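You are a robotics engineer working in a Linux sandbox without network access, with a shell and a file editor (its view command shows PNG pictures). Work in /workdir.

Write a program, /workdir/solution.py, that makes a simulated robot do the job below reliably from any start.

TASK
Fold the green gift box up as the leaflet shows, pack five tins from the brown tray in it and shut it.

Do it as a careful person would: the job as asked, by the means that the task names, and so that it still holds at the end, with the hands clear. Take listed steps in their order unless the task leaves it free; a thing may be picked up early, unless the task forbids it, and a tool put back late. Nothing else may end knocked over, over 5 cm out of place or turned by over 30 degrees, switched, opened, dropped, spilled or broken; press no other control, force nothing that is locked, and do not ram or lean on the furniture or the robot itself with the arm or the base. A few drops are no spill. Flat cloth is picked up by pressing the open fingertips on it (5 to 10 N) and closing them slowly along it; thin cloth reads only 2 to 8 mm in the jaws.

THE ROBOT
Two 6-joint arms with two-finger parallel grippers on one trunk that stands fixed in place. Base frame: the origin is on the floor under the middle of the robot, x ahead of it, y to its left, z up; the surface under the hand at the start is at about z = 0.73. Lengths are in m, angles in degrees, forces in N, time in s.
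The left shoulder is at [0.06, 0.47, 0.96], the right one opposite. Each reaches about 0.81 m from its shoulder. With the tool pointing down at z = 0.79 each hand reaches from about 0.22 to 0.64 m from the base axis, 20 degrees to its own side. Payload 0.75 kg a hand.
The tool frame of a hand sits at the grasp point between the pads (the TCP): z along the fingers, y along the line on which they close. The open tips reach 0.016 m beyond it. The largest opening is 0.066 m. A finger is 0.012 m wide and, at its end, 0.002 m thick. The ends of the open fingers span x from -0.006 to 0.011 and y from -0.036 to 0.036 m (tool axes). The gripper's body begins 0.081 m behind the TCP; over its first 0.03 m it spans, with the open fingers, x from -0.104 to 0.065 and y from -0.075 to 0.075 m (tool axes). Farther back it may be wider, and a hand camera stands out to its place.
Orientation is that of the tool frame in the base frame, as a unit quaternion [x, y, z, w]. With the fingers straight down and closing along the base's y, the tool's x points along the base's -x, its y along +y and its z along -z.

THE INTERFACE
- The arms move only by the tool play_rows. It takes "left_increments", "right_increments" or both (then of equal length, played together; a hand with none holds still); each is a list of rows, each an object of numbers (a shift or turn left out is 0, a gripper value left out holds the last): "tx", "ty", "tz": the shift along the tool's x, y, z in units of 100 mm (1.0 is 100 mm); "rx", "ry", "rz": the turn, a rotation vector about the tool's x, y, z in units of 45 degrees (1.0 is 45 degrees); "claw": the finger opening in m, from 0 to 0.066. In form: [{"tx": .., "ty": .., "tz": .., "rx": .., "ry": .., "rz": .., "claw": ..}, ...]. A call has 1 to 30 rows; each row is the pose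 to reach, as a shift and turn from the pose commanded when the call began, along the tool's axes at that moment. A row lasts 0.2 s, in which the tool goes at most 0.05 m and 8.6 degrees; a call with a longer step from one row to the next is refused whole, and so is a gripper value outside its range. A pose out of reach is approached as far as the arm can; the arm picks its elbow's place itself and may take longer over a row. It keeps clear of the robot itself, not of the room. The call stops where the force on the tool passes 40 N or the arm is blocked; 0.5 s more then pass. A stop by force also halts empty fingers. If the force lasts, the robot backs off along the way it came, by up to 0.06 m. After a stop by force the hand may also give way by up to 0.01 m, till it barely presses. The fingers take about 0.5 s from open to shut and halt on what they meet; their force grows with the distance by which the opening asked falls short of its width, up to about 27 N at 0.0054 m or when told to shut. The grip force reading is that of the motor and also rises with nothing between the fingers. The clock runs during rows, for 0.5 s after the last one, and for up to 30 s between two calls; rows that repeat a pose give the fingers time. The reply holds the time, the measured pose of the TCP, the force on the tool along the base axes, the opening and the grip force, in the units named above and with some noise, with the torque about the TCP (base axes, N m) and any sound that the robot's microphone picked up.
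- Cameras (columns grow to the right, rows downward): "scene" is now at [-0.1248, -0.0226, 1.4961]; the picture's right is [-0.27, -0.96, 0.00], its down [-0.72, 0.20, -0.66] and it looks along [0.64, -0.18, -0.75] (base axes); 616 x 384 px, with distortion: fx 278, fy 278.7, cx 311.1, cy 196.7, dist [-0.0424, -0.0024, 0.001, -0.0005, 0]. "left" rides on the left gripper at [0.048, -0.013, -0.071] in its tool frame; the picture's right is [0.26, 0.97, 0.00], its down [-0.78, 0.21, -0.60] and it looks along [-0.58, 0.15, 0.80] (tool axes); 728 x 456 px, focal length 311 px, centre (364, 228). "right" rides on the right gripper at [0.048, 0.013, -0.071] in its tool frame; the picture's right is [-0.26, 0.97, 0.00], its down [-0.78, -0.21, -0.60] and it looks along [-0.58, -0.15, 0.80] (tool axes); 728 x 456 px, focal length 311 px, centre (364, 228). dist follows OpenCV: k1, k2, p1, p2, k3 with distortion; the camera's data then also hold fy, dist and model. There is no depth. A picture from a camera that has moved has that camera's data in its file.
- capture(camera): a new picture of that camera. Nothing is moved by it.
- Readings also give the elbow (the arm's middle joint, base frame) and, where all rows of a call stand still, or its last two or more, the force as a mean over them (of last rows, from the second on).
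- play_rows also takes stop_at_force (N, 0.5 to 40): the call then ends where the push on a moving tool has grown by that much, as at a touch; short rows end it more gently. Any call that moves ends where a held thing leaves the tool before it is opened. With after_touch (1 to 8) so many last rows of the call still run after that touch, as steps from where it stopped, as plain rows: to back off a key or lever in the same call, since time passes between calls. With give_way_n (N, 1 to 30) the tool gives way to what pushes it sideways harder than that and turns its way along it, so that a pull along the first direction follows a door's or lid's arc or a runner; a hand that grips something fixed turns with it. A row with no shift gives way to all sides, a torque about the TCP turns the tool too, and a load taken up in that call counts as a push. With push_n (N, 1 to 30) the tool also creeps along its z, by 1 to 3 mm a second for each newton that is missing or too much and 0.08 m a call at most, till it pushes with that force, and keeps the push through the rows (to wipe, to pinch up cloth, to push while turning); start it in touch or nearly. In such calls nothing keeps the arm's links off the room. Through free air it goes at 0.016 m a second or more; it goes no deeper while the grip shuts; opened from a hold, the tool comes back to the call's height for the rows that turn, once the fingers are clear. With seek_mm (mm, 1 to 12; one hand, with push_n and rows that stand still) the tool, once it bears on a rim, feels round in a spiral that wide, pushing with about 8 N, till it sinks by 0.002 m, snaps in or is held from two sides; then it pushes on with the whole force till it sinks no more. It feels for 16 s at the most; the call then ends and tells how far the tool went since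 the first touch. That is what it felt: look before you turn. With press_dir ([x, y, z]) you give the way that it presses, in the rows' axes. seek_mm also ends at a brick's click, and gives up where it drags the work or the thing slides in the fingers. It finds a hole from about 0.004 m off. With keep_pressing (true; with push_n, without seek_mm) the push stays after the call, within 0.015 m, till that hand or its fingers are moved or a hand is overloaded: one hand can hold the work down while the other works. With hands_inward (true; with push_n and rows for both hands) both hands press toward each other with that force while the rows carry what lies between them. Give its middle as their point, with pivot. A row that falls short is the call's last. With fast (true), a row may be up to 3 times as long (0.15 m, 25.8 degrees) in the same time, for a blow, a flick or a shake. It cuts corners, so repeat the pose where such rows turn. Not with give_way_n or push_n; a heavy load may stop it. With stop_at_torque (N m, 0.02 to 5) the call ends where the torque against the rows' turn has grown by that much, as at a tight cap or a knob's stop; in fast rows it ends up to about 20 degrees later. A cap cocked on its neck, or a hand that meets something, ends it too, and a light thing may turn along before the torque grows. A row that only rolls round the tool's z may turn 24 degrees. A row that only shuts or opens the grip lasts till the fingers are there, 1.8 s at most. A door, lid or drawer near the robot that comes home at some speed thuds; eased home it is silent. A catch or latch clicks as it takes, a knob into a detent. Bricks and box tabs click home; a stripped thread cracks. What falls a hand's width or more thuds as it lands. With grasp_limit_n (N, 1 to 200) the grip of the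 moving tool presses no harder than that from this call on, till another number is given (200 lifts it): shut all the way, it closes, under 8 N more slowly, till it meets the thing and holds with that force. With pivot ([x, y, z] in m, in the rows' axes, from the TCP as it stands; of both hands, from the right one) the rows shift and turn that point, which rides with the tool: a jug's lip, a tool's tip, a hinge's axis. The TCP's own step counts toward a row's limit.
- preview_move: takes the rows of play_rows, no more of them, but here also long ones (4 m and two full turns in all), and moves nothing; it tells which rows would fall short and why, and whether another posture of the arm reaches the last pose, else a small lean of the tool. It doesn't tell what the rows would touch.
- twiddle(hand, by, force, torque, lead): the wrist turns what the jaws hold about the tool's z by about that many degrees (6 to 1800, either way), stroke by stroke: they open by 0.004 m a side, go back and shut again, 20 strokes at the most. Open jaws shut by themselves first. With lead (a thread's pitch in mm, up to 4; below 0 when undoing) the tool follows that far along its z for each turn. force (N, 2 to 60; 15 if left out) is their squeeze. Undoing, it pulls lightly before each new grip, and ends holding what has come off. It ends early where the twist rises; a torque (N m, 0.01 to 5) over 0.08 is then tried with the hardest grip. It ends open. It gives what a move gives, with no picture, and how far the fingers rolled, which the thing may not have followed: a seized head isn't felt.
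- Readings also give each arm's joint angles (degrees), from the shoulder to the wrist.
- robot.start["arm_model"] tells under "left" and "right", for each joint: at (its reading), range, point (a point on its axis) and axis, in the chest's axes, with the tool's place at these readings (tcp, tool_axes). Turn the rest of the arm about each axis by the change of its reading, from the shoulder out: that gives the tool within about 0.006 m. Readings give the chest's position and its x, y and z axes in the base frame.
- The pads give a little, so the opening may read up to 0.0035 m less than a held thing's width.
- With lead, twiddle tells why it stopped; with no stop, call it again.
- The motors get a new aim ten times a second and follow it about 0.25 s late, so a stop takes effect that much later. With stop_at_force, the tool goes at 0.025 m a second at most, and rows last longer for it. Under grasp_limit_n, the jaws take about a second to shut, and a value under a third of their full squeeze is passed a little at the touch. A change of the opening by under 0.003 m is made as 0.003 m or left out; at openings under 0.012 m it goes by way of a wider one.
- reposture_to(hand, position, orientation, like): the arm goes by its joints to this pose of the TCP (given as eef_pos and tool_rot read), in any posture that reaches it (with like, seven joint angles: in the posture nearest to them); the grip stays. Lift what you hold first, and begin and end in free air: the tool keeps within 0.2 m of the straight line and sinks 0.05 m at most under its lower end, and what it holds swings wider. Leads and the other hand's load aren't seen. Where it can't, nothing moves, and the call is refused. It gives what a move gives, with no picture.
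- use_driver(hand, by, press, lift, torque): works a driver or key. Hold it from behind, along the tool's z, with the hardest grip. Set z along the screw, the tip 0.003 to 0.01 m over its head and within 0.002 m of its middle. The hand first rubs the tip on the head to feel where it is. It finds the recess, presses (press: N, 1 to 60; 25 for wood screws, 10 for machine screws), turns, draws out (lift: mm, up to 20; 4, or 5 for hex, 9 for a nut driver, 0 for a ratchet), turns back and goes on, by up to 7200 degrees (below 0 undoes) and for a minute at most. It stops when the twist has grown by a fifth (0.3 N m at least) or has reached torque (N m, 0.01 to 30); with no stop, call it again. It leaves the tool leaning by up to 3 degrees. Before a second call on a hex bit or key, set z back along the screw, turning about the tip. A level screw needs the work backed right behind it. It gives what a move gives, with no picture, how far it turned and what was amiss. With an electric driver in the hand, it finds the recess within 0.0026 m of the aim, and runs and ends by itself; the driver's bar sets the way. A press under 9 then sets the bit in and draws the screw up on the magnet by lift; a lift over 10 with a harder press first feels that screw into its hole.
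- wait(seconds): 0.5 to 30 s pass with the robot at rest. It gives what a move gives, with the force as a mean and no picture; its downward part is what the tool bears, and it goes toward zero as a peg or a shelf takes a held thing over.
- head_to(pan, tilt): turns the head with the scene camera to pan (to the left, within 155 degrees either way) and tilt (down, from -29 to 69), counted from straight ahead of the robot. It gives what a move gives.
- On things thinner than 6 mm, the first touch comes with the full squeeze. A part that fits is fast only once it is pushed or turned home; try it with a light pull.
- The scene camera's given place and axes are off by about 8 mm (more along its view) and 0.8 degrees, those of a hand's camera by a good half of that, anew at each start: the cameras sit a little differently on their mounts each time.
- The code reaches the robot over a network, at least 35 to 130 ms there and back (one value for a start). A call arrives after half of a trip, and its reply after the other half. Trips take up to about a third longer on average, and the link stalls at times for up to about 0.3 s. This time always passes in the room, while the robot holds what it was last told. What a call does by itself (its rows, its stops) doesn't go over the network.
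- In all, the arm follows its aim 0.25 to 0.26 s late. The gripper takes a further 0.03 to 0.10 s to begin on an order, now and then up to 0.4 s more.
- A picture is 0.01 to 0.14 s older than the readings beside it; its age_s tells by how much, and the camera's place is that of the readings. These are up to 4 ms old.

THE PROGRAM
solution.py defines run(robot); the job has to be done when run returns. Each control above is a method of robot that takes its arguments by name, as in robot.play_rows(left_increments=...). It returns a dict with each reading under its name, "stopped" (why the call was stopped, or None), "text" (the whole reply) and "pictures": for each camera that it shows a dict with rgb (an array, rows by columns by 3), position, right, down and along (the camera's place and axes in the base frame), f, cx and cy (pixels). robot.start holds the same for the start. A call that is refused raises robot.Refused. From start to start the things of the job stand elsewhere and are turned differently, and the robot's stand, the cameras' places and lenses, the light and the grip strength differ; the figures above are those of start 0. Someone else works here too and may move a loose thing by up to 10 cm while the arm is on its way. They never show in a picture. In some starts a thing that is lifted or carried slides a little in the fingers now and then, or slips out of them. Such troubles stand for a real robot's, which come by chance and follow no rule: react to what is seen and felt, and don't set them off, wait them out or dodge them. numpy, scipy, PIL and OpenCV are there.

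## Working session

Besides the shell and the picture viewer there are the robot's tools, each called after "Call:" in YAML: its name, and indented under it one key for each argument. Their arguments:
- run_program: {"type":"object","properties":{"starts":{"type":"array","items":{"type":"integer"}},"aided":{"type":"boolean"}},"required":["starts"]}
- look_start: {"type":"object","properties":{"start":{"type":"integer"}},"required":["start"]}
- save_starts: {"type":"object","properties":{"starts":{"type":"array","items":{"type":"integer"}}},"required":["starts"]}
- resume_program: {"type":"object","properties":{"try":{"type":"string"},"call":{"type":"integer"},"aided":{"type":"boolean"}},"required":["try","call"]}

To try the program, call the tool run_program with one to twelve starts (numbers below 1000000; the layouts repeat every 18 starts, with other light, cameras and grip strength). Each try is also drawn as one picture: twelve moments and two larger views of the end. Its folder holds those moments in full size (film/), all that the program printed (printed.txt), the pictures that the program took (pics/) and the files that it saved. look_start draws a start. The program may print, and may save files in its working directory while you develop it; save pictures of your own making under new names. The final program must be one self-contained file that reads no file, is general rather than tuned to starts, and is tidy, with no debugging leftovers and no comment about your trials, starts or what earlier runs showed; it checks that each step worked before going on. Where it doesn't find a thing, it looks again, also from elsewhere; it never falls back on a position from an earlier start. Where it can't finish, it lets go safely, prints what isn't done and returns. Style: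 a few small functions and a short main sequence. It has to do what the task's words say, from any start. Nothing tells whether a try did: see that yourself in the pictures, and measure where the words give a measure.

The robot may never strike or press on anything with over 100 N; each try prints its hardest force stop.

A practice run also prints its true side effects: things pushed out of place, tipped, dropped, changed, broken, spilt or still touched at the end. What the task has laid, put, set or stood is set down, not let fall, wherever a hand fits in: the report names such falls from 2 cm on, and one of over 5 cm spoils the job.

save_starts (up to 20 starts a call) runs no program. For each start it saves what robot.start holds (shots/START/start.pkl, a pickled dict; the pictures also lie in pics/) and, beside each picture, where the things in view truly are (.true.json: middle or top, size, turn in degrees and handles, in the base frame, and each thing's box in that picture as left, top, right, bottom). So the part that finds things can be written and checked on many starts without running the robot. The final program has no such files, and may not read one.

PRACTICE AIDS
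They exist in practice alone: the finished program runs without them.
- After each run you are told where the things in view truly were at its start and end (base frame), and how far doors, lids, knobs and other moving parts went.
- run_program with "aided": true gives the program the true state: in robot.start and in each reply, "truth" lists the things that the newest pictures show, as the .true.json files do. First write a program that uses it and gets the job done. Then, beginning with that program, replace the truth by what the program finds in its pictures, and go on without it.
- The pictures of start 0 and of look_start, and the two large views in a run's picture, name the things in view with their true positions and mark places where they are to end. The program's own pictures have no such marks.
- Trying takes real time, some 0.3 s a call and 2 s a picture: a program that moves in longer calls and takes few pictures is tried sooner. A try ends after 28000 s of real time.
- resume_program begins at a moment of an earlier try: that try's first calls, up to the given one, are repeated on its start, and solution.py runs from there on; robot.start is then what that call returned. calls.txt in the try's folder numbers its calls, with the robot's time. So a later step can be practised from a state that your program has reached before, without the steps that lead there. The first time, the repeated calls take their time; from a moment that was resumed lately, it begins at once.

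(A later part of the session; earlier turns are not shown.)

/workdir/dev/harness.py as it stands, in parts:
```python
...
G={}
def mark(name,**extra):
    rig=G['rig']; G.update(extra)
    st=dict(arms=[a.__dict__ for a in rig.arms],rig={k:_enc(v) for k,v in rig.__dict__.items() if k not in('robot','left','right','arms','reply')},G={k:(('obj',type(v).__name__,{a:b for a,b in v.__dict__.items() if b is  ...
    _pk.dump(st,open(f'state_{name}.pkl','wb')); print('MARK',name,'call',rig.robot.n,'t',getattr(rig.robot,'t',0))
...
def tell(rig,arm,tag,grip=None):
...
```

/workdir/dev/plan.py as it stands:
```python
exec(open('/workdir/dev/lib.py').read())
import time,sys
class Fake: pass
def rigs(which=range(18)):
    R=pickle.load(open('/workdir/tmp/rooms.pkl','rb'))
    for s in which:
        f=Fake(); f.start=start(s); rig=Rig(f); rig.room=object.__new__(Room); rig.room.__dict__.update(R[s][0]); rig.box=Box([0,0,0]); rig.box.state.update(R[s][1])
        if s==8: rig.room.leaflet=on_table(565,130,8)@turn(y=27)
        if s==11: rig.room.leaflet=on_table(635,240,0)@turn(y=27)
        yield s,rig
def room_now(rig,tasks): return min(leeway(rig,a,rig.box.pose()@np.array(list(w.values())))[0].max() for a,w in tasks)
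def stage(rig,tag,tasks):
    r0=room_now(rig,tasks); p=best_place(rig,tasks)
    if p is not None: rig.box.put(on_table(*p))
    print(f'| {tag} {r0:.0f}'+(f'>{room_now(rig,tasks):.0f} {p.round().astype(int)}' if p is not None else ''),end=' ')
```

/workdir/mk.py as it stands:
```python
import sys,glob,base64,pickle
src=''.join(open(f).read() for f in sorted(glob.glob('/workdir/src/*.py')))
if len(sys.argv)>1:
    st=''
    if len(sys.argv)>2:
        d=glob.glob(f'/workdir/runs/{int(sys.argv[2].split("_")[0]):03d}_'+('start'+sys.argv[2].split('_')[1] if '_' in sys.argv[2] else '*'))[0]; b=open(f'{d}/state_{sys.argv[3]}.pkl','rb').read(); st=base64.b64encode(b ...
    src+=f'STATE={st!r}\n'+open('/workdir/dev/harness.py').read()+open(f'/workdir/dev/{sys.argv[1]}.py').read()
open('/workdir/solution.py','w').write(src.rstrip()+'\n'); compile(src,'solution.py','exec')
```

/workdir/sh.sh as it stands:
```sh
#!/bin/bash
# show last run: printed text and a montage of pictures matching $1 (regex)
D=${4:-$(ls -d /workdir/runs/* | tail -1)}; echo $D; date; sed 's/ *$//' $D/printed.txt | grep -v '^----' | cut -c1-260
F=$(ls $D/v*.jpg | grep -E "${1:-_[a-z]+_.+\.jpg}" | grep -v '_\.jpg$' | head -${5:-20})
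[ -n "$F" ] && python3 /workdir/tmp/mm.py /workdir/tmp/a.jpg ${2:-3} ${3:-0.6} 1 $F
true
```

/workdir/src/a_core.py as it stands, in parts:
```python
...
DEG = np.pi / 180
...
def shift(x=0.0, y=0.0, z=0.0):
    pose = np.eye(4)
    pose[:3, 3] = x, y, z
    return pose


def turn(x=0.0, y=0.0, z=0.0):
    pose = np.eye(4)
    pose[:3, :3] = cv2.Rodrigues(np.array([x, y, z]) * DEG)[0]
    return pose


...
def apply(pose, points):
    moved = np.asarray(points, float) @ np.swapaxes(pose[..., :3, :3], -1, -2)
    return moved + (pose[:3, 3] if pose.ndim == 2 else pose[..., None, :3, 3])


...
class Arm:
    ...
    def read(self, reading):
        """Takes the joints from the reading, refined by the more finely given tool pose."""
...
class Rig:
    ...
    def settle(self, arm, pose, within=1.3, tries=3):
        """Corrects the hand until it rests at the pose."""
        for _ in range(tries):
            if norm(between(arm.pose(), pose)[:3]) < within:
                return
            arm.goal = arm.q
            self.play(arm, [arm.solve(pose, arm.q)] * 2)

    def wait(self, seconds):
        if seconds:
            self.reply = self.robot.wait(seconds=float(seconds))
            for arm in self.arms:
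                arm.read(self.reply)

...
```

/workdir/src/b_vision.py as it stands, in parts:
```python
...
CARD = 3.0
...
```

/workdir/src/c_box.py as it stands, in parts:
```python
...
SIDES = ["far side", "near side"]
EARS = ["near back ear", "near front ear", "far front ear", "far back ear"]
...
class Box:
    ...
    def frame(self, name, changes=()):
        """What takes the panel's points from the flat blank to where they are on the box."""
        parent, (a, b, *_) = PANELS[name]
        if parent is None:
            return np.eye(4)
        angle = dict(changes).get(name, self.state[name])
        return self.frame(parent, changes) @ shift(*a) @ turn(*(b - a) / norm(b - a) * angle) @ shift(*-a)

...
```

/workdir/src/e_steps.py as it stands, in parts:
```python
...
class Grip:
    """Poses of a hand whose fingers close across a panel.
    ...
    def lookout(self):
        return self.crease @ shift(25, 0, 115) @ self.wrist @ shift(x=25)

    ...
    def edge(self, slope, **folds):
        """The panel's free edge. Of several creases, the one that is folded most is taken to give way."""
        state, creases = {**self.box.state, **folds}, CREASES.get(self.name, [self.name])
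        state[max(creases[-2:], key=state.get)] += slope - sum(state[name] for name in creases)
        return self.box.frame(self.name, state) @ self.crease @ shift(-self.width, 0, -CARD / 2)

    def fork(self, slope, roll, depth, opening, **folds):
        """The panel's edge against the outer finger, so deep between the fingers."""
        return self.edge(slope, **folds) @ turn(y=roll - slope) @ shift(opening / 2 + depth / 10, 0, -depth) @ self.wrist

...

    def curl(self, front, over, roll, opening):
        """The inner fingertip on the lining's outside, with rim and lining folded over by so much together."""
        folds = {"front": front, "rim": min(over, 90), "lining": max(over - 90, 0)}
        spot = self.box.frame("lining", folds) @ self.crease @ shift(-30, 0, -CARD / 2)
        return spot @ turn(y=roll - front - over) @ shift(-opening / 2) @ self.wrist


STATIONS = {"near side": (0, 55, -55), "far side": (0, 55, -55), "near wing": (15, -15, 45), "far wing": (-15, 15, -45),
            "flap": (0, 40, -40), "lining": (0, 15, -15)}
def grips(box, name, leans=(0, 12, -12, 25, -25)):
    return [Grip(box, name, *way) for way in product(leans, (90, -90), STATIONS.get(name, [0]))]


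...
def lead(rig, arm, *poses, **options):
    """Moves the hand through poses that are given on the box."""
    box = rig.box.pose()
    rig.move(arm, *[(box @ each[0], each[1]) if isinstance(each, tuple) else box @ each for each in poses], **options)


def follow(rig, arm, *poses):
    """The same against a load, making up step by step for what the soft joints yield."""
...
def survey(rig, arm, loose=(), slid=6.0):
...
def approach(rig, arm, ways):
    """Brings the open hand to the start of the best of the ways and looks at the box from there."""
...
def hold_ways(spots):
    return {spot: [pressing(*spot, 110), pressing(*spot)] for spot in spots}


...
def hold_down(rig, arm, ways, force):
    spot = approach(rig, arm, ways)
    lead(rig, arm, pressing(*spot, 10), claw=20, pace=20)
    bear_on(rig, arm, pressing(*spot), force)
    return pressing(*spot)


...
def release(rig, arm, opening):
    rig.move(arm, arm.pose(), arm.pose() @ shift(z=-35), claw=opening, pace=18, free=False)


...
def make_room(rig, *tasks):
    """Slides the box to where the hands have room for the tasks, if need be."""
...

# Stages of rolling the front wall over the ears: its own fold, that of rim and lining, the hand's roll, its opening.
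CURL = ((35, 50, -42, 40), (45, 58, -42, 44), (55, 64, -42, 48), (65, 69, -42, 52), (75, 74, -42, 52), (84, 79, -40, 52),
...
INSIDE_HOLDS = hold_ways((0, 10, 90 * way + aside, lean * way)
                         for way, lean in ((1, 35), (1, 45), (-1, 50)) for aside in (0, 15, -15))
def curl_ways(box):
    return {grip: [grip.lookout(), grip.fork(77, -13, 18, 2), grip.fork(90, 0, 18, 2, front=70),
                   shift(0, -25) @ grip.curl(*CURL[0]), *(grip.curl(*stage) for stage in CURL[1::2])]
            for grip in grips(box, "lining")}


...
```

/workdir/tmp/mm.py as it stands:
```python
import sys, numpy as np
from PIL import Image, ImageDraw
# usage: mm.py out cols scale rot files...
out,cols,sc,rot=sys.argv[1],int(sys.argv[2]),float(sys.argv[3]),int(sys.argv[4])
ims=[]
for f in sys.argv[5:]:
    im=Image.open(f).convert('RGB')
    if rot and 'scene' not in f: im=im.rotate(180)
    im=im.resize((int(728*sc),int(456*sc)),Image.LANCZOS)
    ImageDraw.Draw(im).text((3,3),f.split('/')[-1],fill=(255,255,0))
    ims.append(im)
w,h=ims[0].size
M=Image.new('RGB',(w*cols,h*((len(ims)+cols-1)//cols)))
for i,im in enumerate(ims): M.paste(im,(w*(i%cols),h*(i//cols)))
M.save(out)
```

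View /workdir/tmp/a.jpg

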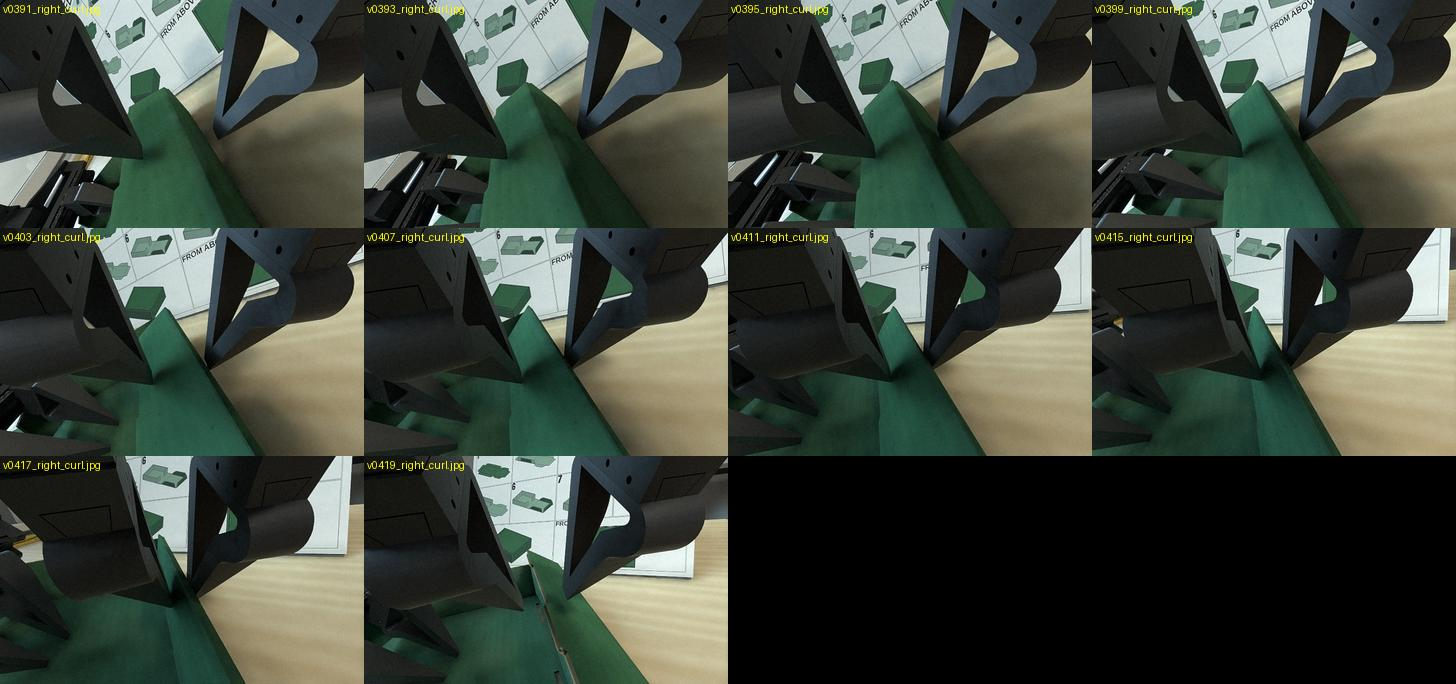

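```bash
cd /workdir && ./sh.sh 'v03[0-4]' 4 0.5 /workdir/runs/028_start15 | sed -n '/MARK ears/,$p'
```

```text
MARK ears call 295 t 527.0
 choose left 5  room 9.0 [  0.  62. -61.]
 298 see [316.2 226.9   6.8] err [-4.8 -3.1  0.8] mis [1.7 0.2]
  304 537s sq      [[-46.3, 0.2], [14.0, 3.0]] w 60.4 g 3.0 F [  6 -18  15] J5 58
  306 540s rolled  [[-24.8, 31.8], [19.4, 3.9]] w 52.3 g 0.0 F [-2  1  1] J5 23 far side=84 far front ear=98
 310 see [317.5 245.1   4.5] err [-4.5 -2.9  0.5] mis [2.5 0.2] front=2/-0 rim=1/3 lining=0/2
 choose left 5  room 10.0 [  0.  60. -58.]
  315 554s sq      [[-46.7, 0.0], [14.7, 2.8]] w 61.4 g 4.1 F [  8 -20  16] J5 55
  317 557s rolled  [[-23.5, 32.7], [20.5, 3.6]] w 52.7 g 0.1 F [-3 -7 22] J5 24 rim=25 lining=18 far side=86 far front ear=100
 321 see [319.9 263.3   2.4] err [-5.1 -3.7  0.4] mis [3.  0.2] front=1/-0 rim=1/6 lining=9/4
      CHEAT [319.6 263.7   2.3]
 choose left 4  room 14.0 [  0.  57. -58.]
 326 see [320.7 263.5   2.4] err [-4.3 -3.5  0.4] mis [1.7 0.2]
  330 574s in      [[-48.9, 0.4], [-3.7, 6.9]] w 45.7 g 0.1 F [-6 10  4] J5 59
  333 585s roll    [[17.0, 73.0], [18.4, 71.6]] w 1.9 g 31.0 F [ 3 -2  4] J5 35
 338 see [320.3 249.6   2.6] err [-4.7 -3.4  0.6] mis [2.  0.2] front=-1/0 rim=27/10 lining=32/47
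      CHEAT [320.4 249.3   2.6]
MARK lining call 340 t 590.2
SLIDE [320.4 249.3   2.6] -> [315.   87.5  20. ]
 choose left 2  room 25.0 [-0. 52. 63.]
 343 see [320.1 250.6   2.7] err [-4.9 -2.4  0.7] mis [1.8 0.2]
  344 600s in      [[-9.9, 30.7], [7.1, 33.7]] w 17.2 g 0.1 F [2 0 4] J5 55
 350 see [310.4  89.1  19.5] err [-2.6 -2.9  0.5] mis [1.9 0.2]
 choose left 8 (0, 30, 70, 45) room 18.0 [-82.  34. -58.]
 353 see [309.6  88.8  19.5] err [-3.4 -3.2  0.5] mis [3.2 0.2]
 choose right 16  room 12.0 [-10.  54.  48.]
EXC run:1215 > experiment:1266 > curl_front:1130 > approach:912 > travel:808 > _traced:1201 > play:244 <run_path>.Failed: the right arm was stopped: stopped in row 3 (left hand): the force on the tool passed its limit at 43 N (the readings are from after the s
                                                                                                                                                                                                                                                                    
```

View /workdir/tmp/a.jpg

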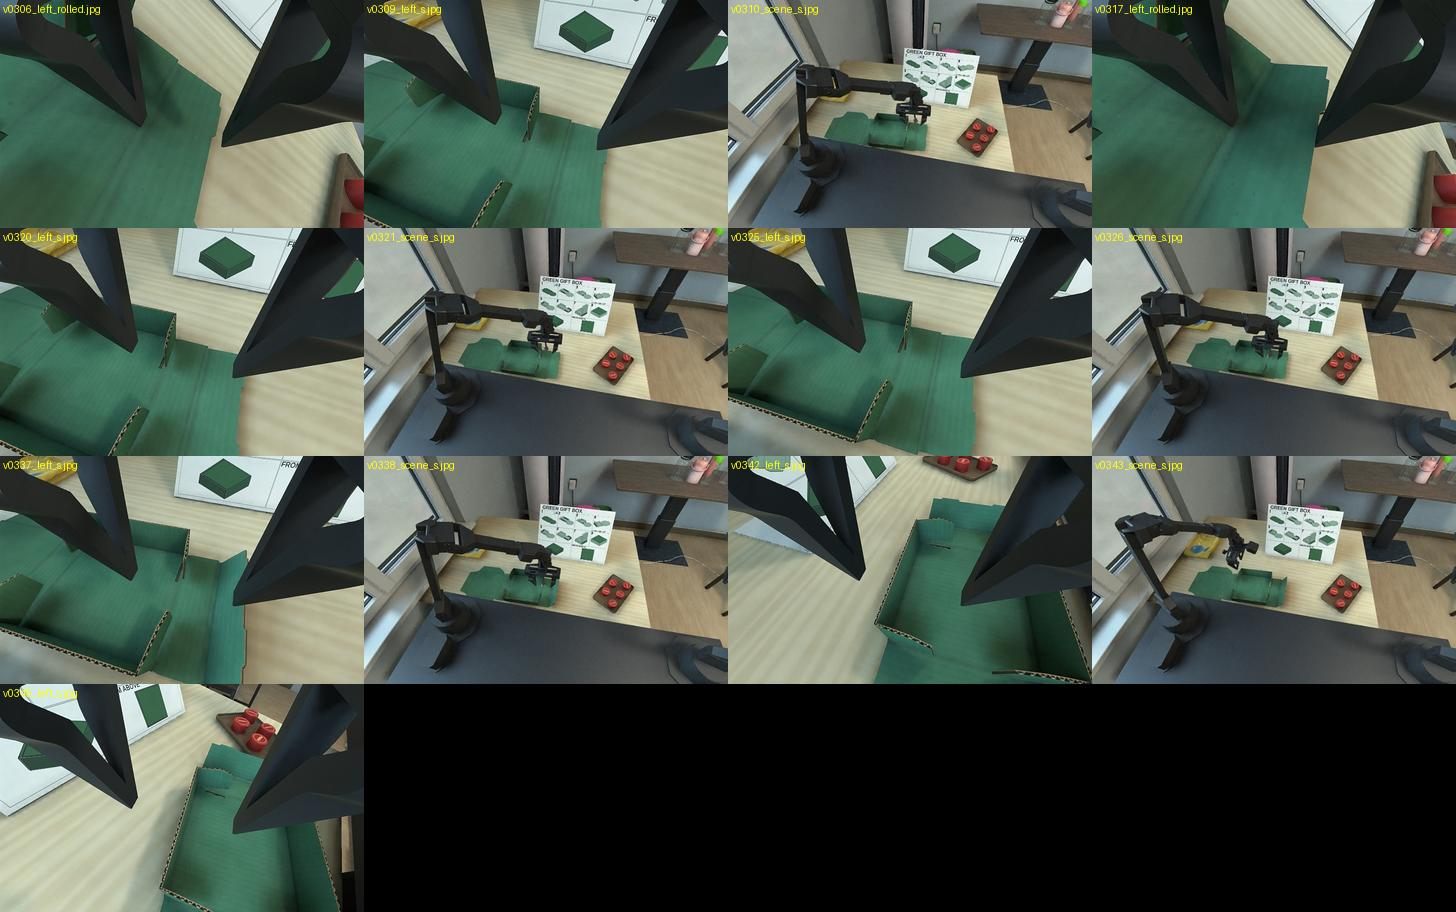

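```bash
cd /workdir && cat > dev/x10.py <<'E'
def curl2(grip,front,rim,lining,roll,gap):
    spot=grip.box.frame("lining",dict(front=front,rim=rim,lining=lining))@grip.crease@shift(-37,0,-CARD/2)
    opening=np.clip((spot[1,3]+93+gap)/np.cos(roll*DEG),9,66)
    return spot@turn(y=roll-front-rim-lining)@shift(-opening/2)@grip.wrist,opening
def experiment(rig):
    G['snaps']=('rolled','over','top','curl')
    arm = rig.right
    make_room(rig, (rig.left, INSIDE_HOLDS), (arm, curl_ways(rig.box)))
    hold_down(rig, rig.left, INSIDE_HOLDS, 18)
    grip = approach(rig, arm, curl_ways(rig.box))
    S=((0,10,47,-42,200),(15,12,48,-42,200),(35,12,50,-42,200),(55,14,52,-42,200),(75,15,56,-38,30),(88,17,62,-30,20),(90,17,78,-18,12),(90,17,95,-8,8),(90,17,112,-2,5),(90,22,122,0,2),(90,36,122,0,0),(90,50,122,0,0))
    start=shift(0,-20,-5)@curl2(grip,*S[0])[0]
    lead(rig,arm,shift(z=50)@start,start,pace=20)
    follow(rig,arm,*[curl2(grip,*s) for s in S])
    with suppress(Slipped): lead(rig, arm, curl2(grip,90,90,90,0,0)[0], claw=0, free=False)
    tell(rig,arm,'sq'); tell(rig, arm, 'curl')
    with suppress(Slipped): lead(rig, arm, curl2(grip,90,90,90,8,0)[0], claw=0, press=15)
    tell(rig,arm,'sq'); tell(rig, arm, 'curl')
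    release(rig, arm, 30)
    tell(rig, arm, 'curl')
E
python3 mk.py x10 28 lining
```

```text
resume 028_start15 340
```

Call:
resume_program:
  try: "028_start15"
  call: 340
  aided: true

```text
start 15: the program ran to its end; ended at 625 s after 20 calls; force stops 1, the hardest at 43 N; side effects: tea box is still touched; picture: runs/033_start15/film.png
truly, at the start (base frame, m): green gift box middle [0.392, 0.157, 0.731], turned -4.0 degrees; tin middle [0.371, -0.242, 0.749], turned 58.0 degrees; green gift box inside top [0.392, 0.159, 0.733], turned -4.0 degrees; tin middle [0.374, -0.171, 0.749], turned 83.0 degrees; tin middle [0.435, -0.209, 0.749], turned 33.0 degrees; tin middle [0.311, -0.203, 0.749], turned 108.0 degrees; tin middle [0.432, -0.281, 0.749], turned 8.0 degrees; brown tray middle [0.388, -0.216, 0.737], turned 58.0 degrees; green gift box front wall middle [0.383, 0.041, 0.731], turned to -0.0 degrees (shut 90.0, open 0.0); green gift box wall top middle [0.381, 0.012, 0.731], turned to -0.0 degrees (shut 90.0, open 0.0); green gift box left front ear middle [0.272, 0.048, 0.731], turned to -0.0 degrees (shut 90.0, open 0.0); green gift box inner wall middle [0.379, -0.015, 0.731], turned to 0.0 degrees (shut 90.0, open 0.0); green gift box left side middle [0.28, 0.165, 0.731], turned to 0.0 degrees (shut 90.0, open 0.0); green gift box right front ear middle [0.495, 0.032, 0.731], turned to -0.0 degrees (shut 90.0, open 0.0); green gift box right side middle [0.503, 0.149, 0.731], turned to 0.0 degrees (shut 90.0, open 0.0); green gift box back wall middle [0.4, 0.274, 0.731], turned to -0.0 degrees (shut 90.0, open 0.0)
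truly, at the end (base frame, m): green gift box middle [0.395, 0.072, 0.731], turned 32.0 degrees; tin middle [0.371, -0.242, 0.749], turned 58.0 degrees; green gift box inside top [0.394, 0.073, 0.733], turned 32.0 degrees; tin middle [0.374, -0.171, 0.749], turned 83.0 degrees; tin middle [0.435, -0.209, 0.749], turned 33.0 degrees; tin middle [0.311, -0.203, 0.749], turned 108.0 degrees; tin middle [0.432, -0.281, 0.749], turned 8.0 degrees; green gift box inner wall middle [0.48, -0.066, 0.753], turned to 46.8 degrees (shut 90.0, open 0.0); green gift box right side middle [0.472, 0.12, 0.756], turned to 79.8 degrees (shut 90.0, open 0.0); green gift box wall top middle [0.471, -0.052, 0.732], turned to 9.9 degrees (shut 90.0, open 0.0); green gift box back wall middle [0.334, 0.171, 0.732], turned to 0.0 degrees (shut 90.0, open 0.0); green gift box left side middle [0.318, 0.025, 0.756], turned to 81.4 degrees (shut 90.0, open 0.0); green gift box left back ear middle [0.294, 0.117, 0.76], turned to 83.3 degrees (shut 90.0, open 0.0); green gift box front wall middle [0.456, -0.027, 0.732], turned to 0.0 degrees (shut 90.0, open 0.0); green gift box right front ear middle [0.496, 0.026, 0.761], turned to 82.6 degrees (shut 90.0, open 0.0); green gift box left front ear middle [0.391, -0.039, 0.761], turned to 82.3 degrees (shut 90.0, open 0.0)
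truly, parts that move: green gift box front wall turns from 90 (shut) to 0 (open) degrees: -0 at the start, -0 to 0.5 on the way, 0 at the end; green gift box wall top turns from 90 (shut) to 0 (open) degrees: -0 at the start, -0 to 10 on the way, 9.9 at the end; green gift box left front ear turns from 90 (shut) to 0 (open) degrees: -0 at the start, -0 to 82.4 on the way, 82.3 at the end; green gift box inner wall turns from 90 (shut) to 0 (open) degrees: 0 at the start, 0 to 47.2 on the way, 46.8 at the end; green gift box left side turns from 90 (shut) to 0 (open) degrees: 0 at the start, 0 to 81.4 on the way, 81.4 at the end; green gift box right front ear turns from 90 (shut) to 0 (open) degrees: -0 at the start, -0 to 82.6 on the way, 82.6 at the end; green gift box right side turns from 90 (shut) to 0 (open) degrees: 0 at the start, 0 to 80 on the way, 79.8 at the end; green gift box back wall turns from 90 (shut) to 0 (open) degrees: -0 at the start, -0 to -0 on the way, 0 at the end
                                                                                                                                                                                                                                                                                                                                                                                                                                                                                                                                                                                                                                                                                                                                                                                                                                                                                                                                                                                                                                                                                                                                                                                                                                                                                                                                                                                                                                                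                                                                                                                                                                                                                                                                                                                                                                                                                                                                                                                                                                                                                                                                                                                                                                                                                                                                                                                                                                                                                                                                                                                                                  .
```

```bash
cd /workdir && ./sh.sh 'curl' 4 0.5 | tail -44
```

```text
/workdir/runs/033_start15
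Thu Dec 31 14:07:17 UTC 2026
SLIDE [320.4 249.3   2.6] -> [395.   69.5  32.5]
 choose left 8  room 22.0 [-16.  47.  81.]
 343 see [320.2 251.    2.6] err [-4.8 -2.   0.6] mis [0.2 0.1]
  344 in     [[-10.1, 31.7], [6.8, 34.7]] w 17.2 g 0.1 F [2 0 3]
 350 see [392.8  70.4  32.2] err [-2.2 -1.6  0.2] mis [0.4 0.7]
 choose left 8 (0, 10, -105, -50) room 12.0 [ 81. -25. -57.]
 353 see [392.6  70.1  32.1] err [-2.4 -1.9  0.1] mis [1.4 0.8]
  355 bear8  [-9, 14, 8, 0, 2, 1] w 20.2 g 0.1 F [-4  2 15]
  356 bear17 [-8, 15, 7, 2, 2, 1] w 20.2 g 0.0 F [-3  2 22]
 choose right 28  room 11.0 [-13.  37.  29.]
 359 see [391.8  71.   32.1] err [-3.2 -1.   0.1] mis [1.2 1. ]
EXC run:1262 > experiment:1321 > lead:907 > move:274 > _traced:1248 > play:255 <run_path>.Failed: the right arm: stopped in row 15 (right hand): the force on the tool passed its limit at 43 N (the readings are from after the stop); the commanded pose is now th
                                                                                                                                                                                                                                                                    
```

View /workdir/tmp/a.jpg

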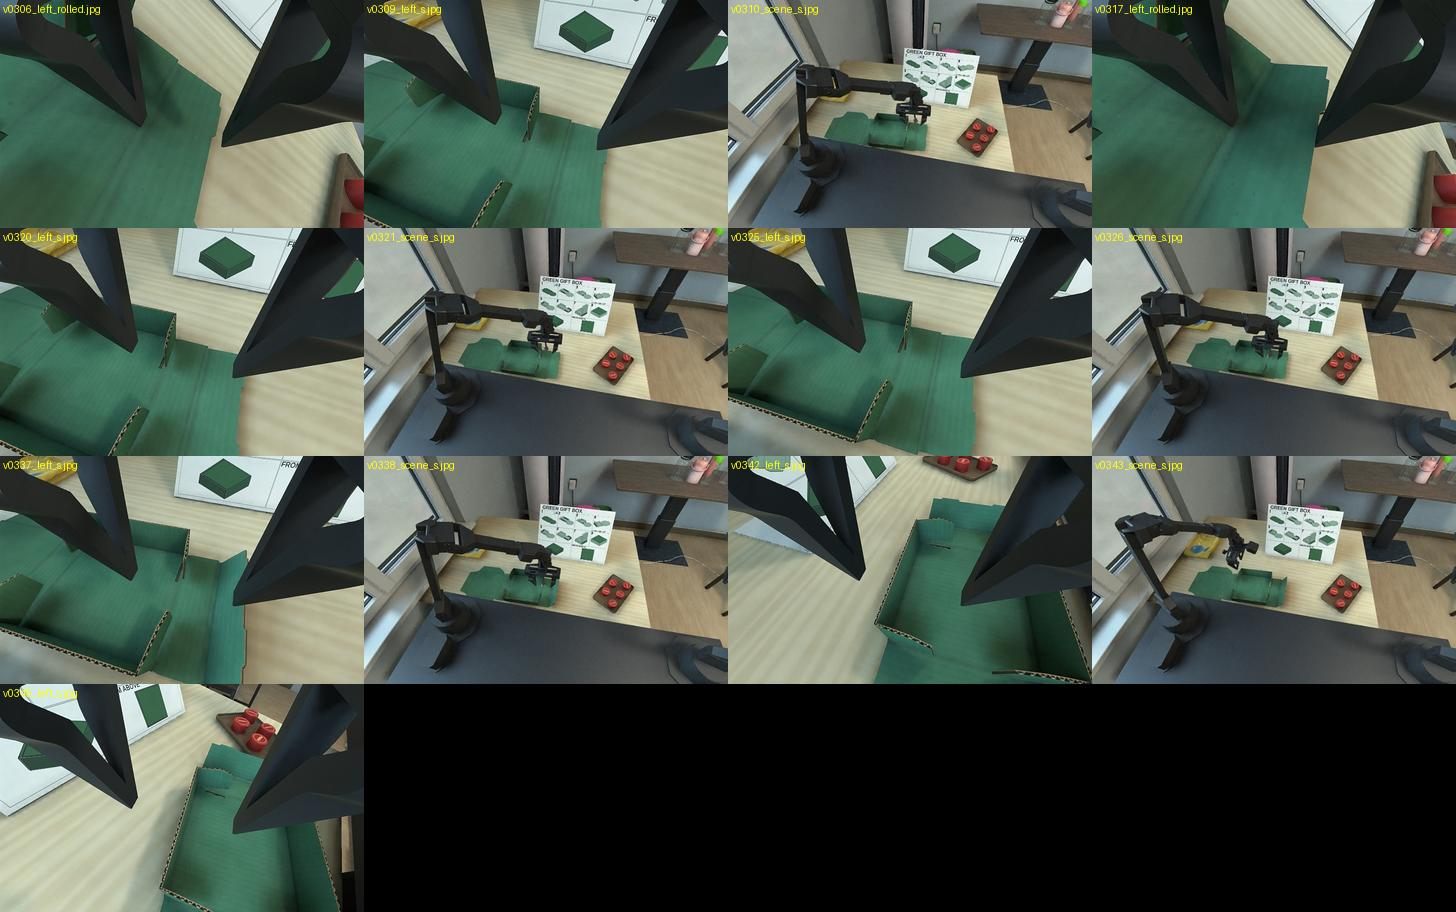

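```bash
cd /workdir && sed -i 's|opening=np.clip((spot\[1,3\]+93+gap)/np.cos(roll\*DEG),9,66)|opening=np.clip(min((spot[1,3]+93+gap)/np.cos(roll*DEG),(spot[2,3]-12)/max(np.sin(-roll*DEG),1e-3)),9,66)|; s|lead(rig,arm,shift(z=50)@start,start,pace=20)|lead(rig,arm,shift(z=50)@start,start,pace=20,claw=curl2(grip,*S[0])[1])|' dev/x10.py && python3 mk.py x10 28 lining
```

```text
resume 028_start15 340
```

Call:
resume_program:
  try: "028_start15"
  call: 340
  aided: true

```text
start 15: the program ran to its end; ended at 652 s after 59 calls; force stops 0; side effects: tea box is still touched; picture: runs/034_start15/film.png
truly, at the start (base frame, m): green gift box middle [0.392, 0.157, 0.731], turned -4.0 degrees; tin middle [0.371, -0.242, 0.749], turned 58.0 degrees; green gift box inside top [0.392, 0.159, 0.733], turned -4.0 degrees; tin middle [0.374, -0.171, 0.749], turned 83.0 degrees; tin middle [0.435, -0.209, 0.749], turned 33.0 degrees; tin middle [0.311, -0.203, 0.749], turned 108.0 degrees; tin middle [0.432, -0.281, 0.749], turned 8.0 degrees; brown tray middle [0.388, -0.216, 0.737], turned 58.0 degrees; green gift box front wall middle [0.383, 0.041, 0.731], turned to -0.0 degrees (shut 90.0, open 0.0); green gift box wall top middle [0.381, 0.012, 0.731], turned to -0.0 degrees (shut 90.0, open 0.0); green gift box left front ear middle [0.272, 0.048, 0.731], turned to -0.0 degrees (shut 90.0, open 0.0); green gift box inner wall middle [0.379, -0.015, 0.731], turned to 0.0 degrees (shut 90.0, open 0.0); green gift box left side middle [0.28, 0.165, 0.731], turned to 0.0 degrees (shut 90.0, open 0.0); green gift box right front ear middle [0.495, 0.032, 0.731], turned to -0.0 degrees (shut 90.0, open 0.0); green gift box right side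 middle [0.503, 0.149, 0.731], turned to 0.0 degrees (shut 90.0, open 0.0); green gift box back wall middle [0.4, 0.274, 0.731], turned to -0.0 degrees (shut 90.0, open 0.0)
truly, at the end (base frame, m): green gift box middle [0.392, 0.071, 0.731], turned 31.0 degrees; tin middle [0.371, -0.242, 0.749], turned 58.0 degrees; green gift box inside top [0.391, 0.073, 0.733], turned 31.0 degrees; tin middle [0.374, -0.171, 0.749], turned 83.0 degrees; tin middle [0.435, -0.209, 0.749], turned 33.0 degrees; tin middle [0.311, -0.203, 0.749], turned 108.0 degrees; tin middle [0.432, -0.281, 0.749], turned 8.0 degrees; green gift box left front ear middle [0.388, -0.047, 0.76], turned to 67.0 degrees (shut 90.0, open 0.0); green gift box front wall middle [0.451, -0.029, 0.732], turned to -0.0 degrees (shut 90.0, open 0.0); green gift box inner wall middle [0.472, -0.064, 0.756], turned to 58.6 degrees (shut 90.0, open 0.0); green gift box wall top middle [0.466, -0.054, 0.732], turned to 9.5 degrees (shut 90.0, open 0.0); green gift box right side middle [0.47, 0.118, 0.756], turned to 79.7 degrees (shut 90.0, open 0.0); green gift box right front ear middle [0.492, 0.024, 0.761], turned to 82.6 degrees (shut 90.0, open 0.0); green gift box back wall middle [0.332, 0.172, 0.731], turned to 0.0 degrees (shut 90.0, open 0.0); green gift box left side middle [0.314, 0.026, 0.756], turned to 82.1 degrees (shut 90.0, open 0.0); green gift box left back ear middle [0.292, 0.118, 0.76], turned to 83.3 degrees (shut 90.0, open 0.0)
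truly, parts that move: green gift box front wall turns from 90 (shut) to 0 (open) degrees: -0 at the start, -0 to 9.9 on the way, -0 at the end; green gift box wall top turns from 90 (shut) to 0 (open) degrees: -0 at the start, -0 to 21.6 on the way, 9.5 at the end; green gift box left front ear turns from 90 (shut) to 0 (open) degrees: -0 at the start, -0 to 82.4 on the way, 67 at the end; green gift box inner wall turns from 90 (shut) to 0 (open) degrees: 0 at the start, 0 to 117.7 on the way, 58.6 at the end; green gift box left side turns from 90 (shut) to 0 (open) degrees: 0 at the start, 0 to 92.1 on the way, 82.1 at the end; green gift box right front ear turns from 90 (shut) to 0 (open) degrees: -0 at the start, -0 to 82.6 on the way, 82.6 at the end; green gift box right side turns from 90 (shut) to 0 (open) degrees: 0 at the start, 0 to 79.8 on the way, 79.7 at the end; green gift box back wall turns from 90 (shut) to 0 (open) degrees: -0 at the start, -0 to -0 on the way, 0 at the end
                                                                                                                                                                                                                                                                                                                                                                                                                                                                                                                                                                                                                                                                                                                                                                                                                                                                                                                                                                                                                                                                                                                                                                                                                                                                                                                                                                                                                                            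                                                                                                                                                                                                                                                                                                                                                                                                                                                                                                                                                                                                                                                                                                                                                                                                                                                                                                                                                                                                                                                                                                                                                      .
```

```bash
cd /workdir && ./sh.sh 'curl' 4 0.5 | tail -n +14
```

```text
  361 f[0. 0. 0.] [-11, -174, 35, 4, -3, 0] w 31.0 g 0.1 F [11  5 -8]
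             lining=49
  363 f[-2. -1.  1.] [-16, -160, 54, -1, -1, -1] w 61.1 g 0.0 F [ 12   5 -10]
             front=7 rim=13 lining=60
  365 f[-1. -1.  1.] [-16, -131, 74, -1, 5, 1] w 65.0 g 0.0 F [11  6 -9]
  366 f[-1. -1.  1.] [-15, -132, 74, 0, 4, 0] w 65.0 g 0.0 F [10  6 -8]

  368 f[-1. -2.  1.] [-12, -117, 83, 2, -10, 0] w 65.2 g 0.2 F [ 5  0 -6]
  369 f[-1. -1.  0.] [-14, -109, 83, 1, -2, 1] w 65.2 g 0.8 F [ 7  0 -5]
             rim=13 lining=66
  371 f[-2. -1.  0.] [-15, -83, 77, 0, -7, -4] w 61.6 g 1.1 F [ 1 -4 -5]
  372 f[-2.  0.  1.] [-15, -78, 78, 0, -2, -2] w 61.6 g 1.2 F [ 1 -3 -4]
             front=10 rim=21 lining=102
  374 f[-2.  0.  2.] [-16, -54, 73, 0, 4, 3] w 64.9 g 0.6 F [-5 -8  2]
             front=8 rim=22 lining=118
  376 f[-2.  1.  1.] [-21, -42, 55, -6, 11, -4] w 55.0 g 0.1 F [ -7 -10   3]
  377 f[-1. -1.  3.] [-17, -50, 55, -2, 3, -3] w 55.0 g 0.0 F [-4 -4 -2]
             lining=59 ns=82
  379 f[-1. -2.  4.] [-12, -56, 56, 3, -1, 8] w 47.0 g 0.1 F [ -6 -10   2]
  380 f[-0. -0.  0.] [-15, -56, 47, 1, -1, 0] w 47.0 g 0.0 F [1 1 3]
             lining=59 ns=82
  382 f[-1. -1.  1.] [-19, -61, 34, -4, -1, -4] w 38.0 g 0.1 F [-6 -8  3]
  383 f[0. 0. 2.] [-16, -61, 36, -1, -1, -2] w 38.0 g 0.2 F [-4 -8  4]
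             lining=59 ns=82
  385 f[0. 1. 2.] [-13, -63, 39, 2, 3, 8] w 29.0 g 0.0 F [ -6 -11   2]
  386 f[ 1.  1. -2.] [-14, -67, 30, 1, -1, -1] w 29.0 g 0.2 F [ -6 -10   4]
             lining=59 ns=84
  388 f[ 1.  1. -1.] [-11, -72, 26, 4, 0, 1] w 21.0 g 0.0 F [1 2 4]
             lining=59 ns=87
  390 f[-1. -1. -0.] [-10, -82, 24, 5, -3, 3] w 14.2 g 0.3 F [ 1 -2  6]
  391 f[-3. -2. -0.] [-10, -84, 24, 5, -5, 2] w 14.2 g 0.9 F [ 9 10  4]
  392 f[-5. -3. -0.] [-10, -86, 23, 5, -7, 2] w 14.3 g 1.3 F [12  8  4]
             lining=59 ns=90 nfe=74
  394 sq     [-9, -91, 22, 6, -3, 5] w 0.0 g 21.9 F [3 2 6]
             lining=59 ns=92
  396 sq     [-11, -102, 20, 4, -15, 3] w 0.0 g 22.1 F [ 3 -3 15]
             lining=59 ns=92 nfe=74
             lining=59 ns=82 nfe=67
                                                                                                                                                                                                                                                                    
```

```bash
cd /workdir && python3 - <<'E'
p='src/e_steps.py'; s=open(p).read()
a=s.index("    def curl(self"); b=s.index("STATIONS =")
s=s[:a]+'''    def curl(self, front, over, roll, gap):
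        """The inner fingertip on the lining's outside and the outer one so far off the wall; with that opening.

        Rim and lining together are folded by the angle over.
        """
        folds = {"front": front, "rim": over * 0.6, "lining": over * 0.4}
        spot = self.box.frame("lining", folds) @ self.crease @ shift(-35, 0, -CARD / 2)
        opening = np.clip((spot[1, 3] + 93 + gap) / np.cos(roll * DEG), 9, 66)
        return spot @ turn(y=roll - front - over) @ shift(-opening / 2) @ self.wrist, opening


'''+s[b:]
a=s.index("# Stages of rolling")
s=s[:a]+'''# Stages of rolling the front wall over the ears, as Grip.curl takes them.
CURL = ((50, 8, -42, 100), (68, 14, -42, 80), (88, 18, -42, 50), (90, 35, -42, 40), (90, 55, -40, 30), (90, 75, -30, 20),
        (90, 95, -18, 12), (90, 112, -8, 8), (90, 129, -2, 5), (90, 144, 0, 2), (90, 158, 0, 0), (90, 172, 0, 0))
INSIDE_HOLDS = hold_ways((0, 10, 90 * way + aside, lean * way)
                         for way, lean in ((1, 35), (1, 45), (-1, 50)) for aside in (0, 15, -15))


def curl_ways(box):
    return {grip: [grip.lookout(), grip.fork(0, -25, 0, 66, front=0), grip.fork(12, -40, 15, 66, front=12),
                   shift(0, -25) @ grip.curl(*CURL[0])[0], *(grip.curl(*stage)[0] for stage in CURL[1::2])]
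            for grip in grips(box, "lining")}


def lift_front(rig, grip):
    """Lifts the front wall with one finger: from below its edge if there is a gap, or else by pressing on that edge."""
    arm, front, slope = rig.right, rig.box.state["front"], rig.box.slope("lining")
    gap = grip.edge(slope)[2, 3]
    roll, depth, force, top = (-40, min(gap - 3, 15), 1, 88) if gap > 10 else (-25, -1, 8, 42)
    start = grip.fork(slope, roll, depth, 66)
    beside = shift(0, -6 - depth) @ start
    lead(rig, arm, shift(z=35) @ beside, shift(z=3) @ beside, claw=66, pace=20)
    rig.settle(arm, rig.box.pose() @ shift(z=3) @ beside)
    lead(rig, arm, beside, press=force / 2)
    tell(rig, arm, 'down', grip)
    lead(rig, arm, start, press=force / 2, push=force * rig.box.pose()[:2, 1])
    tell(rig, arm, 'top', grip)
    for angle in np.linspace(front, top, 5)[1:]:
        pose = grip.fork(angle + slope - front + 12, roll, depth, 40, front=angle)
        lead(rig, arm, (pose, 40), press=force * np.sin(angle * DEG),
             push=force * np.cos(angle * DEG) * rig.box.pose()[:2, 1])
        tell(rig, arm, 'top', grip)
    rig.wait(8)
    lead(rig, arm, grip.fork(top * 0.6 + slope - front, roll, depth, 40, front=top * 0.6), free=False)
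    release(rig, arm, 66)
    rig.box.state["front"] = 0.6 * (top - 13)
    lead(rig, arm, grip.lookout(), pace=25)
    survey(rig, arm, {"front": (0, 60)})


def curl_front(rig):
    """Stands the front wall up and rolls its lining over the ears until the tabs click."""
    arm = rig.right
    make_room(rig, (rig.left, INSIDE_HOLDS), (arm, curl_ways(rig.box)))
    hold_down(rig, rig.left, INSIDE_HOLDS, 20)
    grip = approach(rig, arm, curl_ways(rig.box))
    mark('held')
    for _ in range(4):
        if rig.box.state["front"] < 35:
            lift_front(rig, grip)
    mark('lifted')
    start = shift(0, -25) @ grip.curl(*CURL[0])[0]
    lead(rig, arm, shift(z=40) @ start, start, pace=20)
    follow(rig, arm, *[grip.curl(*stage) for stage in CURL])
    with suppress(Slipped):
        lead(rig, arm, grip.curl(90, 180, 0, 0)[0], claw=0, free=False)
    tell(rig, arm, 'top')
    release(rig, arm, 30)
    tell(rig, arm, 'top')
'''
open(p,'w').write(s)
E
cat > dev/x10.py <<'E'
def experiment(rig):
    G['snaps']=('rolled','over','top','curl')
    curl_front(rig); mark('curl')
E
python3 mk.py x10 28 ears; python3 - <<'E'
exec(open('/workdir/dev/plan.py').read())
for s,rig in rigs([15]):
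    B=rig.box; L,R=rig.arms
    for n in SIDES+EARS: B.state[n]=82
    stage(rig,'curl',[(L,INSIDE_HOLDS),(R,curl_ways(B))])
    g=grips(B,'lining')[0]
    for st in CURL: p,o=g.curl(*st); print(st,apply(p,[(0,o/2,0),(0,-o/2,0)])[:,1:].round().tolist(),round(o))
E
```

```text
resume 028_start15 295
| curl -12>10 [369  88  32] (50, 8, -42, 100) [[-193.0, 33.0], [-147.0, 74.0]] 61
(68, 14, -42, 80) [[-167.0, 45.0], [-118.0, 89.0]] 66
(88, 18, -42, 50) [[-133.0, 48.0], [-84.0, 92.0]] 66
(90, 35, -42, 40) [[-119.0, 43.0], [-70.0, 88.0]] 66
(90, 55, -40, 30) [[-110.0, 36.0], [-60.0, 79.0]] 66
(90, 75, -30, 20) [[-110.0, 34.0], [-53.0, 67.0]] 66
(90, 95, -18, 12) [[-105.0, 36.0], [-51.0, 54.0]] 57
(90, 112, -8, 8) [[-101.0, 36.0], [-52.0, 42.0]] 49
(90, 129, -2, 5) [[-98.0, 31.0], [-57.0, 32.0]] 42
(90, 144, 0, 2) [[-95.0, 25.0], [-63.0, 25.0]] 32
(90, 158, 0, 0) [[-93.0, 19.0], [-70.0, 19.0]] 23
(90, 172, 0, 0) [[-93.0, 15.0], [-78.0, 15.0]] 15
```

Call:
resume_program:
  try: "028_start15"
  call: 295
  aided: true

```text
start 15: the program ran to its end; ended at 662 s after 107 calls; force stops 1, the hardest at 40 N; side effects: tea box is still touched; tea box front is still touched; tea box roll is still touched; tea box inner is still touched; picture: runs/035_start15/film.png
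truly, at the start (base frame, m): green gift box middle [0.392, 0.157, 0.731], turned -4.0 degrees; tin middle [0.371, -0.242, 0.749], turned 58.0 degrees; green gift box inside top [0.392, 0.159, 0.733], turned -4.0 degrees; tin middle [0.374, -0.171, 0.749], turned 83.0 degrees; tin middle [0.435, -0.209, 0.749], turned 33.0 degrees; tin middle [0.311, -0.203, 0.749], turned 108.0 degrees; tin middle [0.432, -0.281, 0.749], turned 8.0 degrees; brown tray middle [0.388, -0.216, 0.737], turned 58.0 degrees; green gift box front wall middle [0.383, 0.041, 0.731], turned to -0.0 degrees (shut 90.0, open 0.0); green gift box wall top middle [0.381, 0.012, 0.731], turned to -0.0 degrees (shut 90.0, open 0.0); green gift box left front ear middle [0.272, 0.048, 0.731], turned to -0.0 degrees (shut 90.0, open 0.0); green gift box inner wall middle [0.379, -0.015, 0.731], turned to 0.0 degrees (shut 90.0, open 0.0); green gift box left side middle [0.28, 0.165, 0.731], turned to 0.0 degrees (shut 90.0, open 0.0); green gift box right front ear middle [0.495, 0.032, 0.731], turned to -0.0 degrees (shut 90.0, open 0.0); green gift box right side middle [0.503, 0.149, 0.731], turned to 0.0 degrees (shut 90.0, open 0.0); green gift box back wall middle [0.4, 0.274, 0.731], turned to -0.0 degrees (shut 90.0, open 0.0)
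truly, at the end (base frame, m): green gift box middle [0.359, 0.115, 0.731], turned 28.0 degrees; tin middle [0.371, -0.242, 0.749], turned 58.0 degrees; green gift box inside top [0.359, 0.117, 0.733], turned 28.0 degrees; tin middle [0.374, -0.171, 0.749], turned 83.0 degrees; tin middle [0.435, -0.209, 0.749], turned 33.0 degrees; tin middle [0.311, -0.203, 0.749], turned 108.0 degrees; tin middle [0.432, -0.281, 0.749], turned 8.0 degrees; green gift box inner wall middle [0.388, 0.062, 0.784], turned to 42.0 degrees (shut 90.0, open 0.0); green gift box wall top middle [0.4, 0.038, 0.784], turned to 50.3 degrees (shut 90.0, open 0.0); green gift box front wall middle [0.402, 0.035, 0.757], turned to 92.0 degrees (shut 90.0, open 0.0); green gift box left front ear middle [0.341, 0.017, 0.759], turned to 111.6 degrees (shut 90.0, open 0.0); green gift box right front ear middle [0.451, 0.077, 0.759], turned to 113.7 degrees (shut 90.0, open 0.0); green gift box right side middle [0.438, 0.157, 0.757], turned to 83.8 degrees (shut 90.0, open 0.0); green gift box left side middle [0.281, 0.073, 0.757], turned to 83.8 degrees (shut 90.0, open 0.0); green gift box left back ear middle [0.262, 0.167, 0.759], turned to 83.3 degrees (shut 90.0, open 0.0); green gift box back wall middle [0.304, 0.218, 0.731], turned to -0.0 degrees (shut 90.0, open 0.0)
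truly, parts that move: green gift box front wall turns from 90 (shut) to 0 (open) degrees: -0 at the start, -2.4 to 94.2 on the way, 92 at the end; green gift box wall top turns from 90 (shut) to 0 (open) degrees: -0 at the start, -0.1 to 53.4 on the way, 50.3 at the end; green gift box left front ear turns from 90 (shut) to 0 (open) degrees: -0 at the start, -3.8 to 139.6 on the way, 111.6 at the end; green gift box inner wall turns from 90 (shut) to 0 (open) degrees: 0 at the start, 0 to 42.1 on the way, 42 at the end; green gift box left side turns from 90 (shut) to 0 (open) degrees: 0 at the start, 0 to 137.2 on the way, 83.8 at the end; green gift box right front ear turns from 90 (shut) to 0 (open) degrees: -0 at the start, -0.7 to 139.5 on the way, 113.7 at the end; green gift box right side turns from 90 (shut) to 0 (open) degrees: 0 at the start, 0 to 133.6 on the way, 83.8 at the end; green gift box back wall turns from 90 (shut) to 0 (open) degrees: -0 at the start, -1 to 0.5 on the way, -0 at the end
                                                                                                                                                                                                                                                                                                                                                                                                                                                                                                                                                                                                                                                                                                                                                                                                                                                                                                                                                                                                                                                                                                                                                                                                                                                                                                                                                                                                                           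                                                                                                                                                                                                                                                                                                                                                                                                                                                                                                                                                                                                                                                                                                                                                                                                                                                                                                                                                                                                                                                                                                                                                                       .
```

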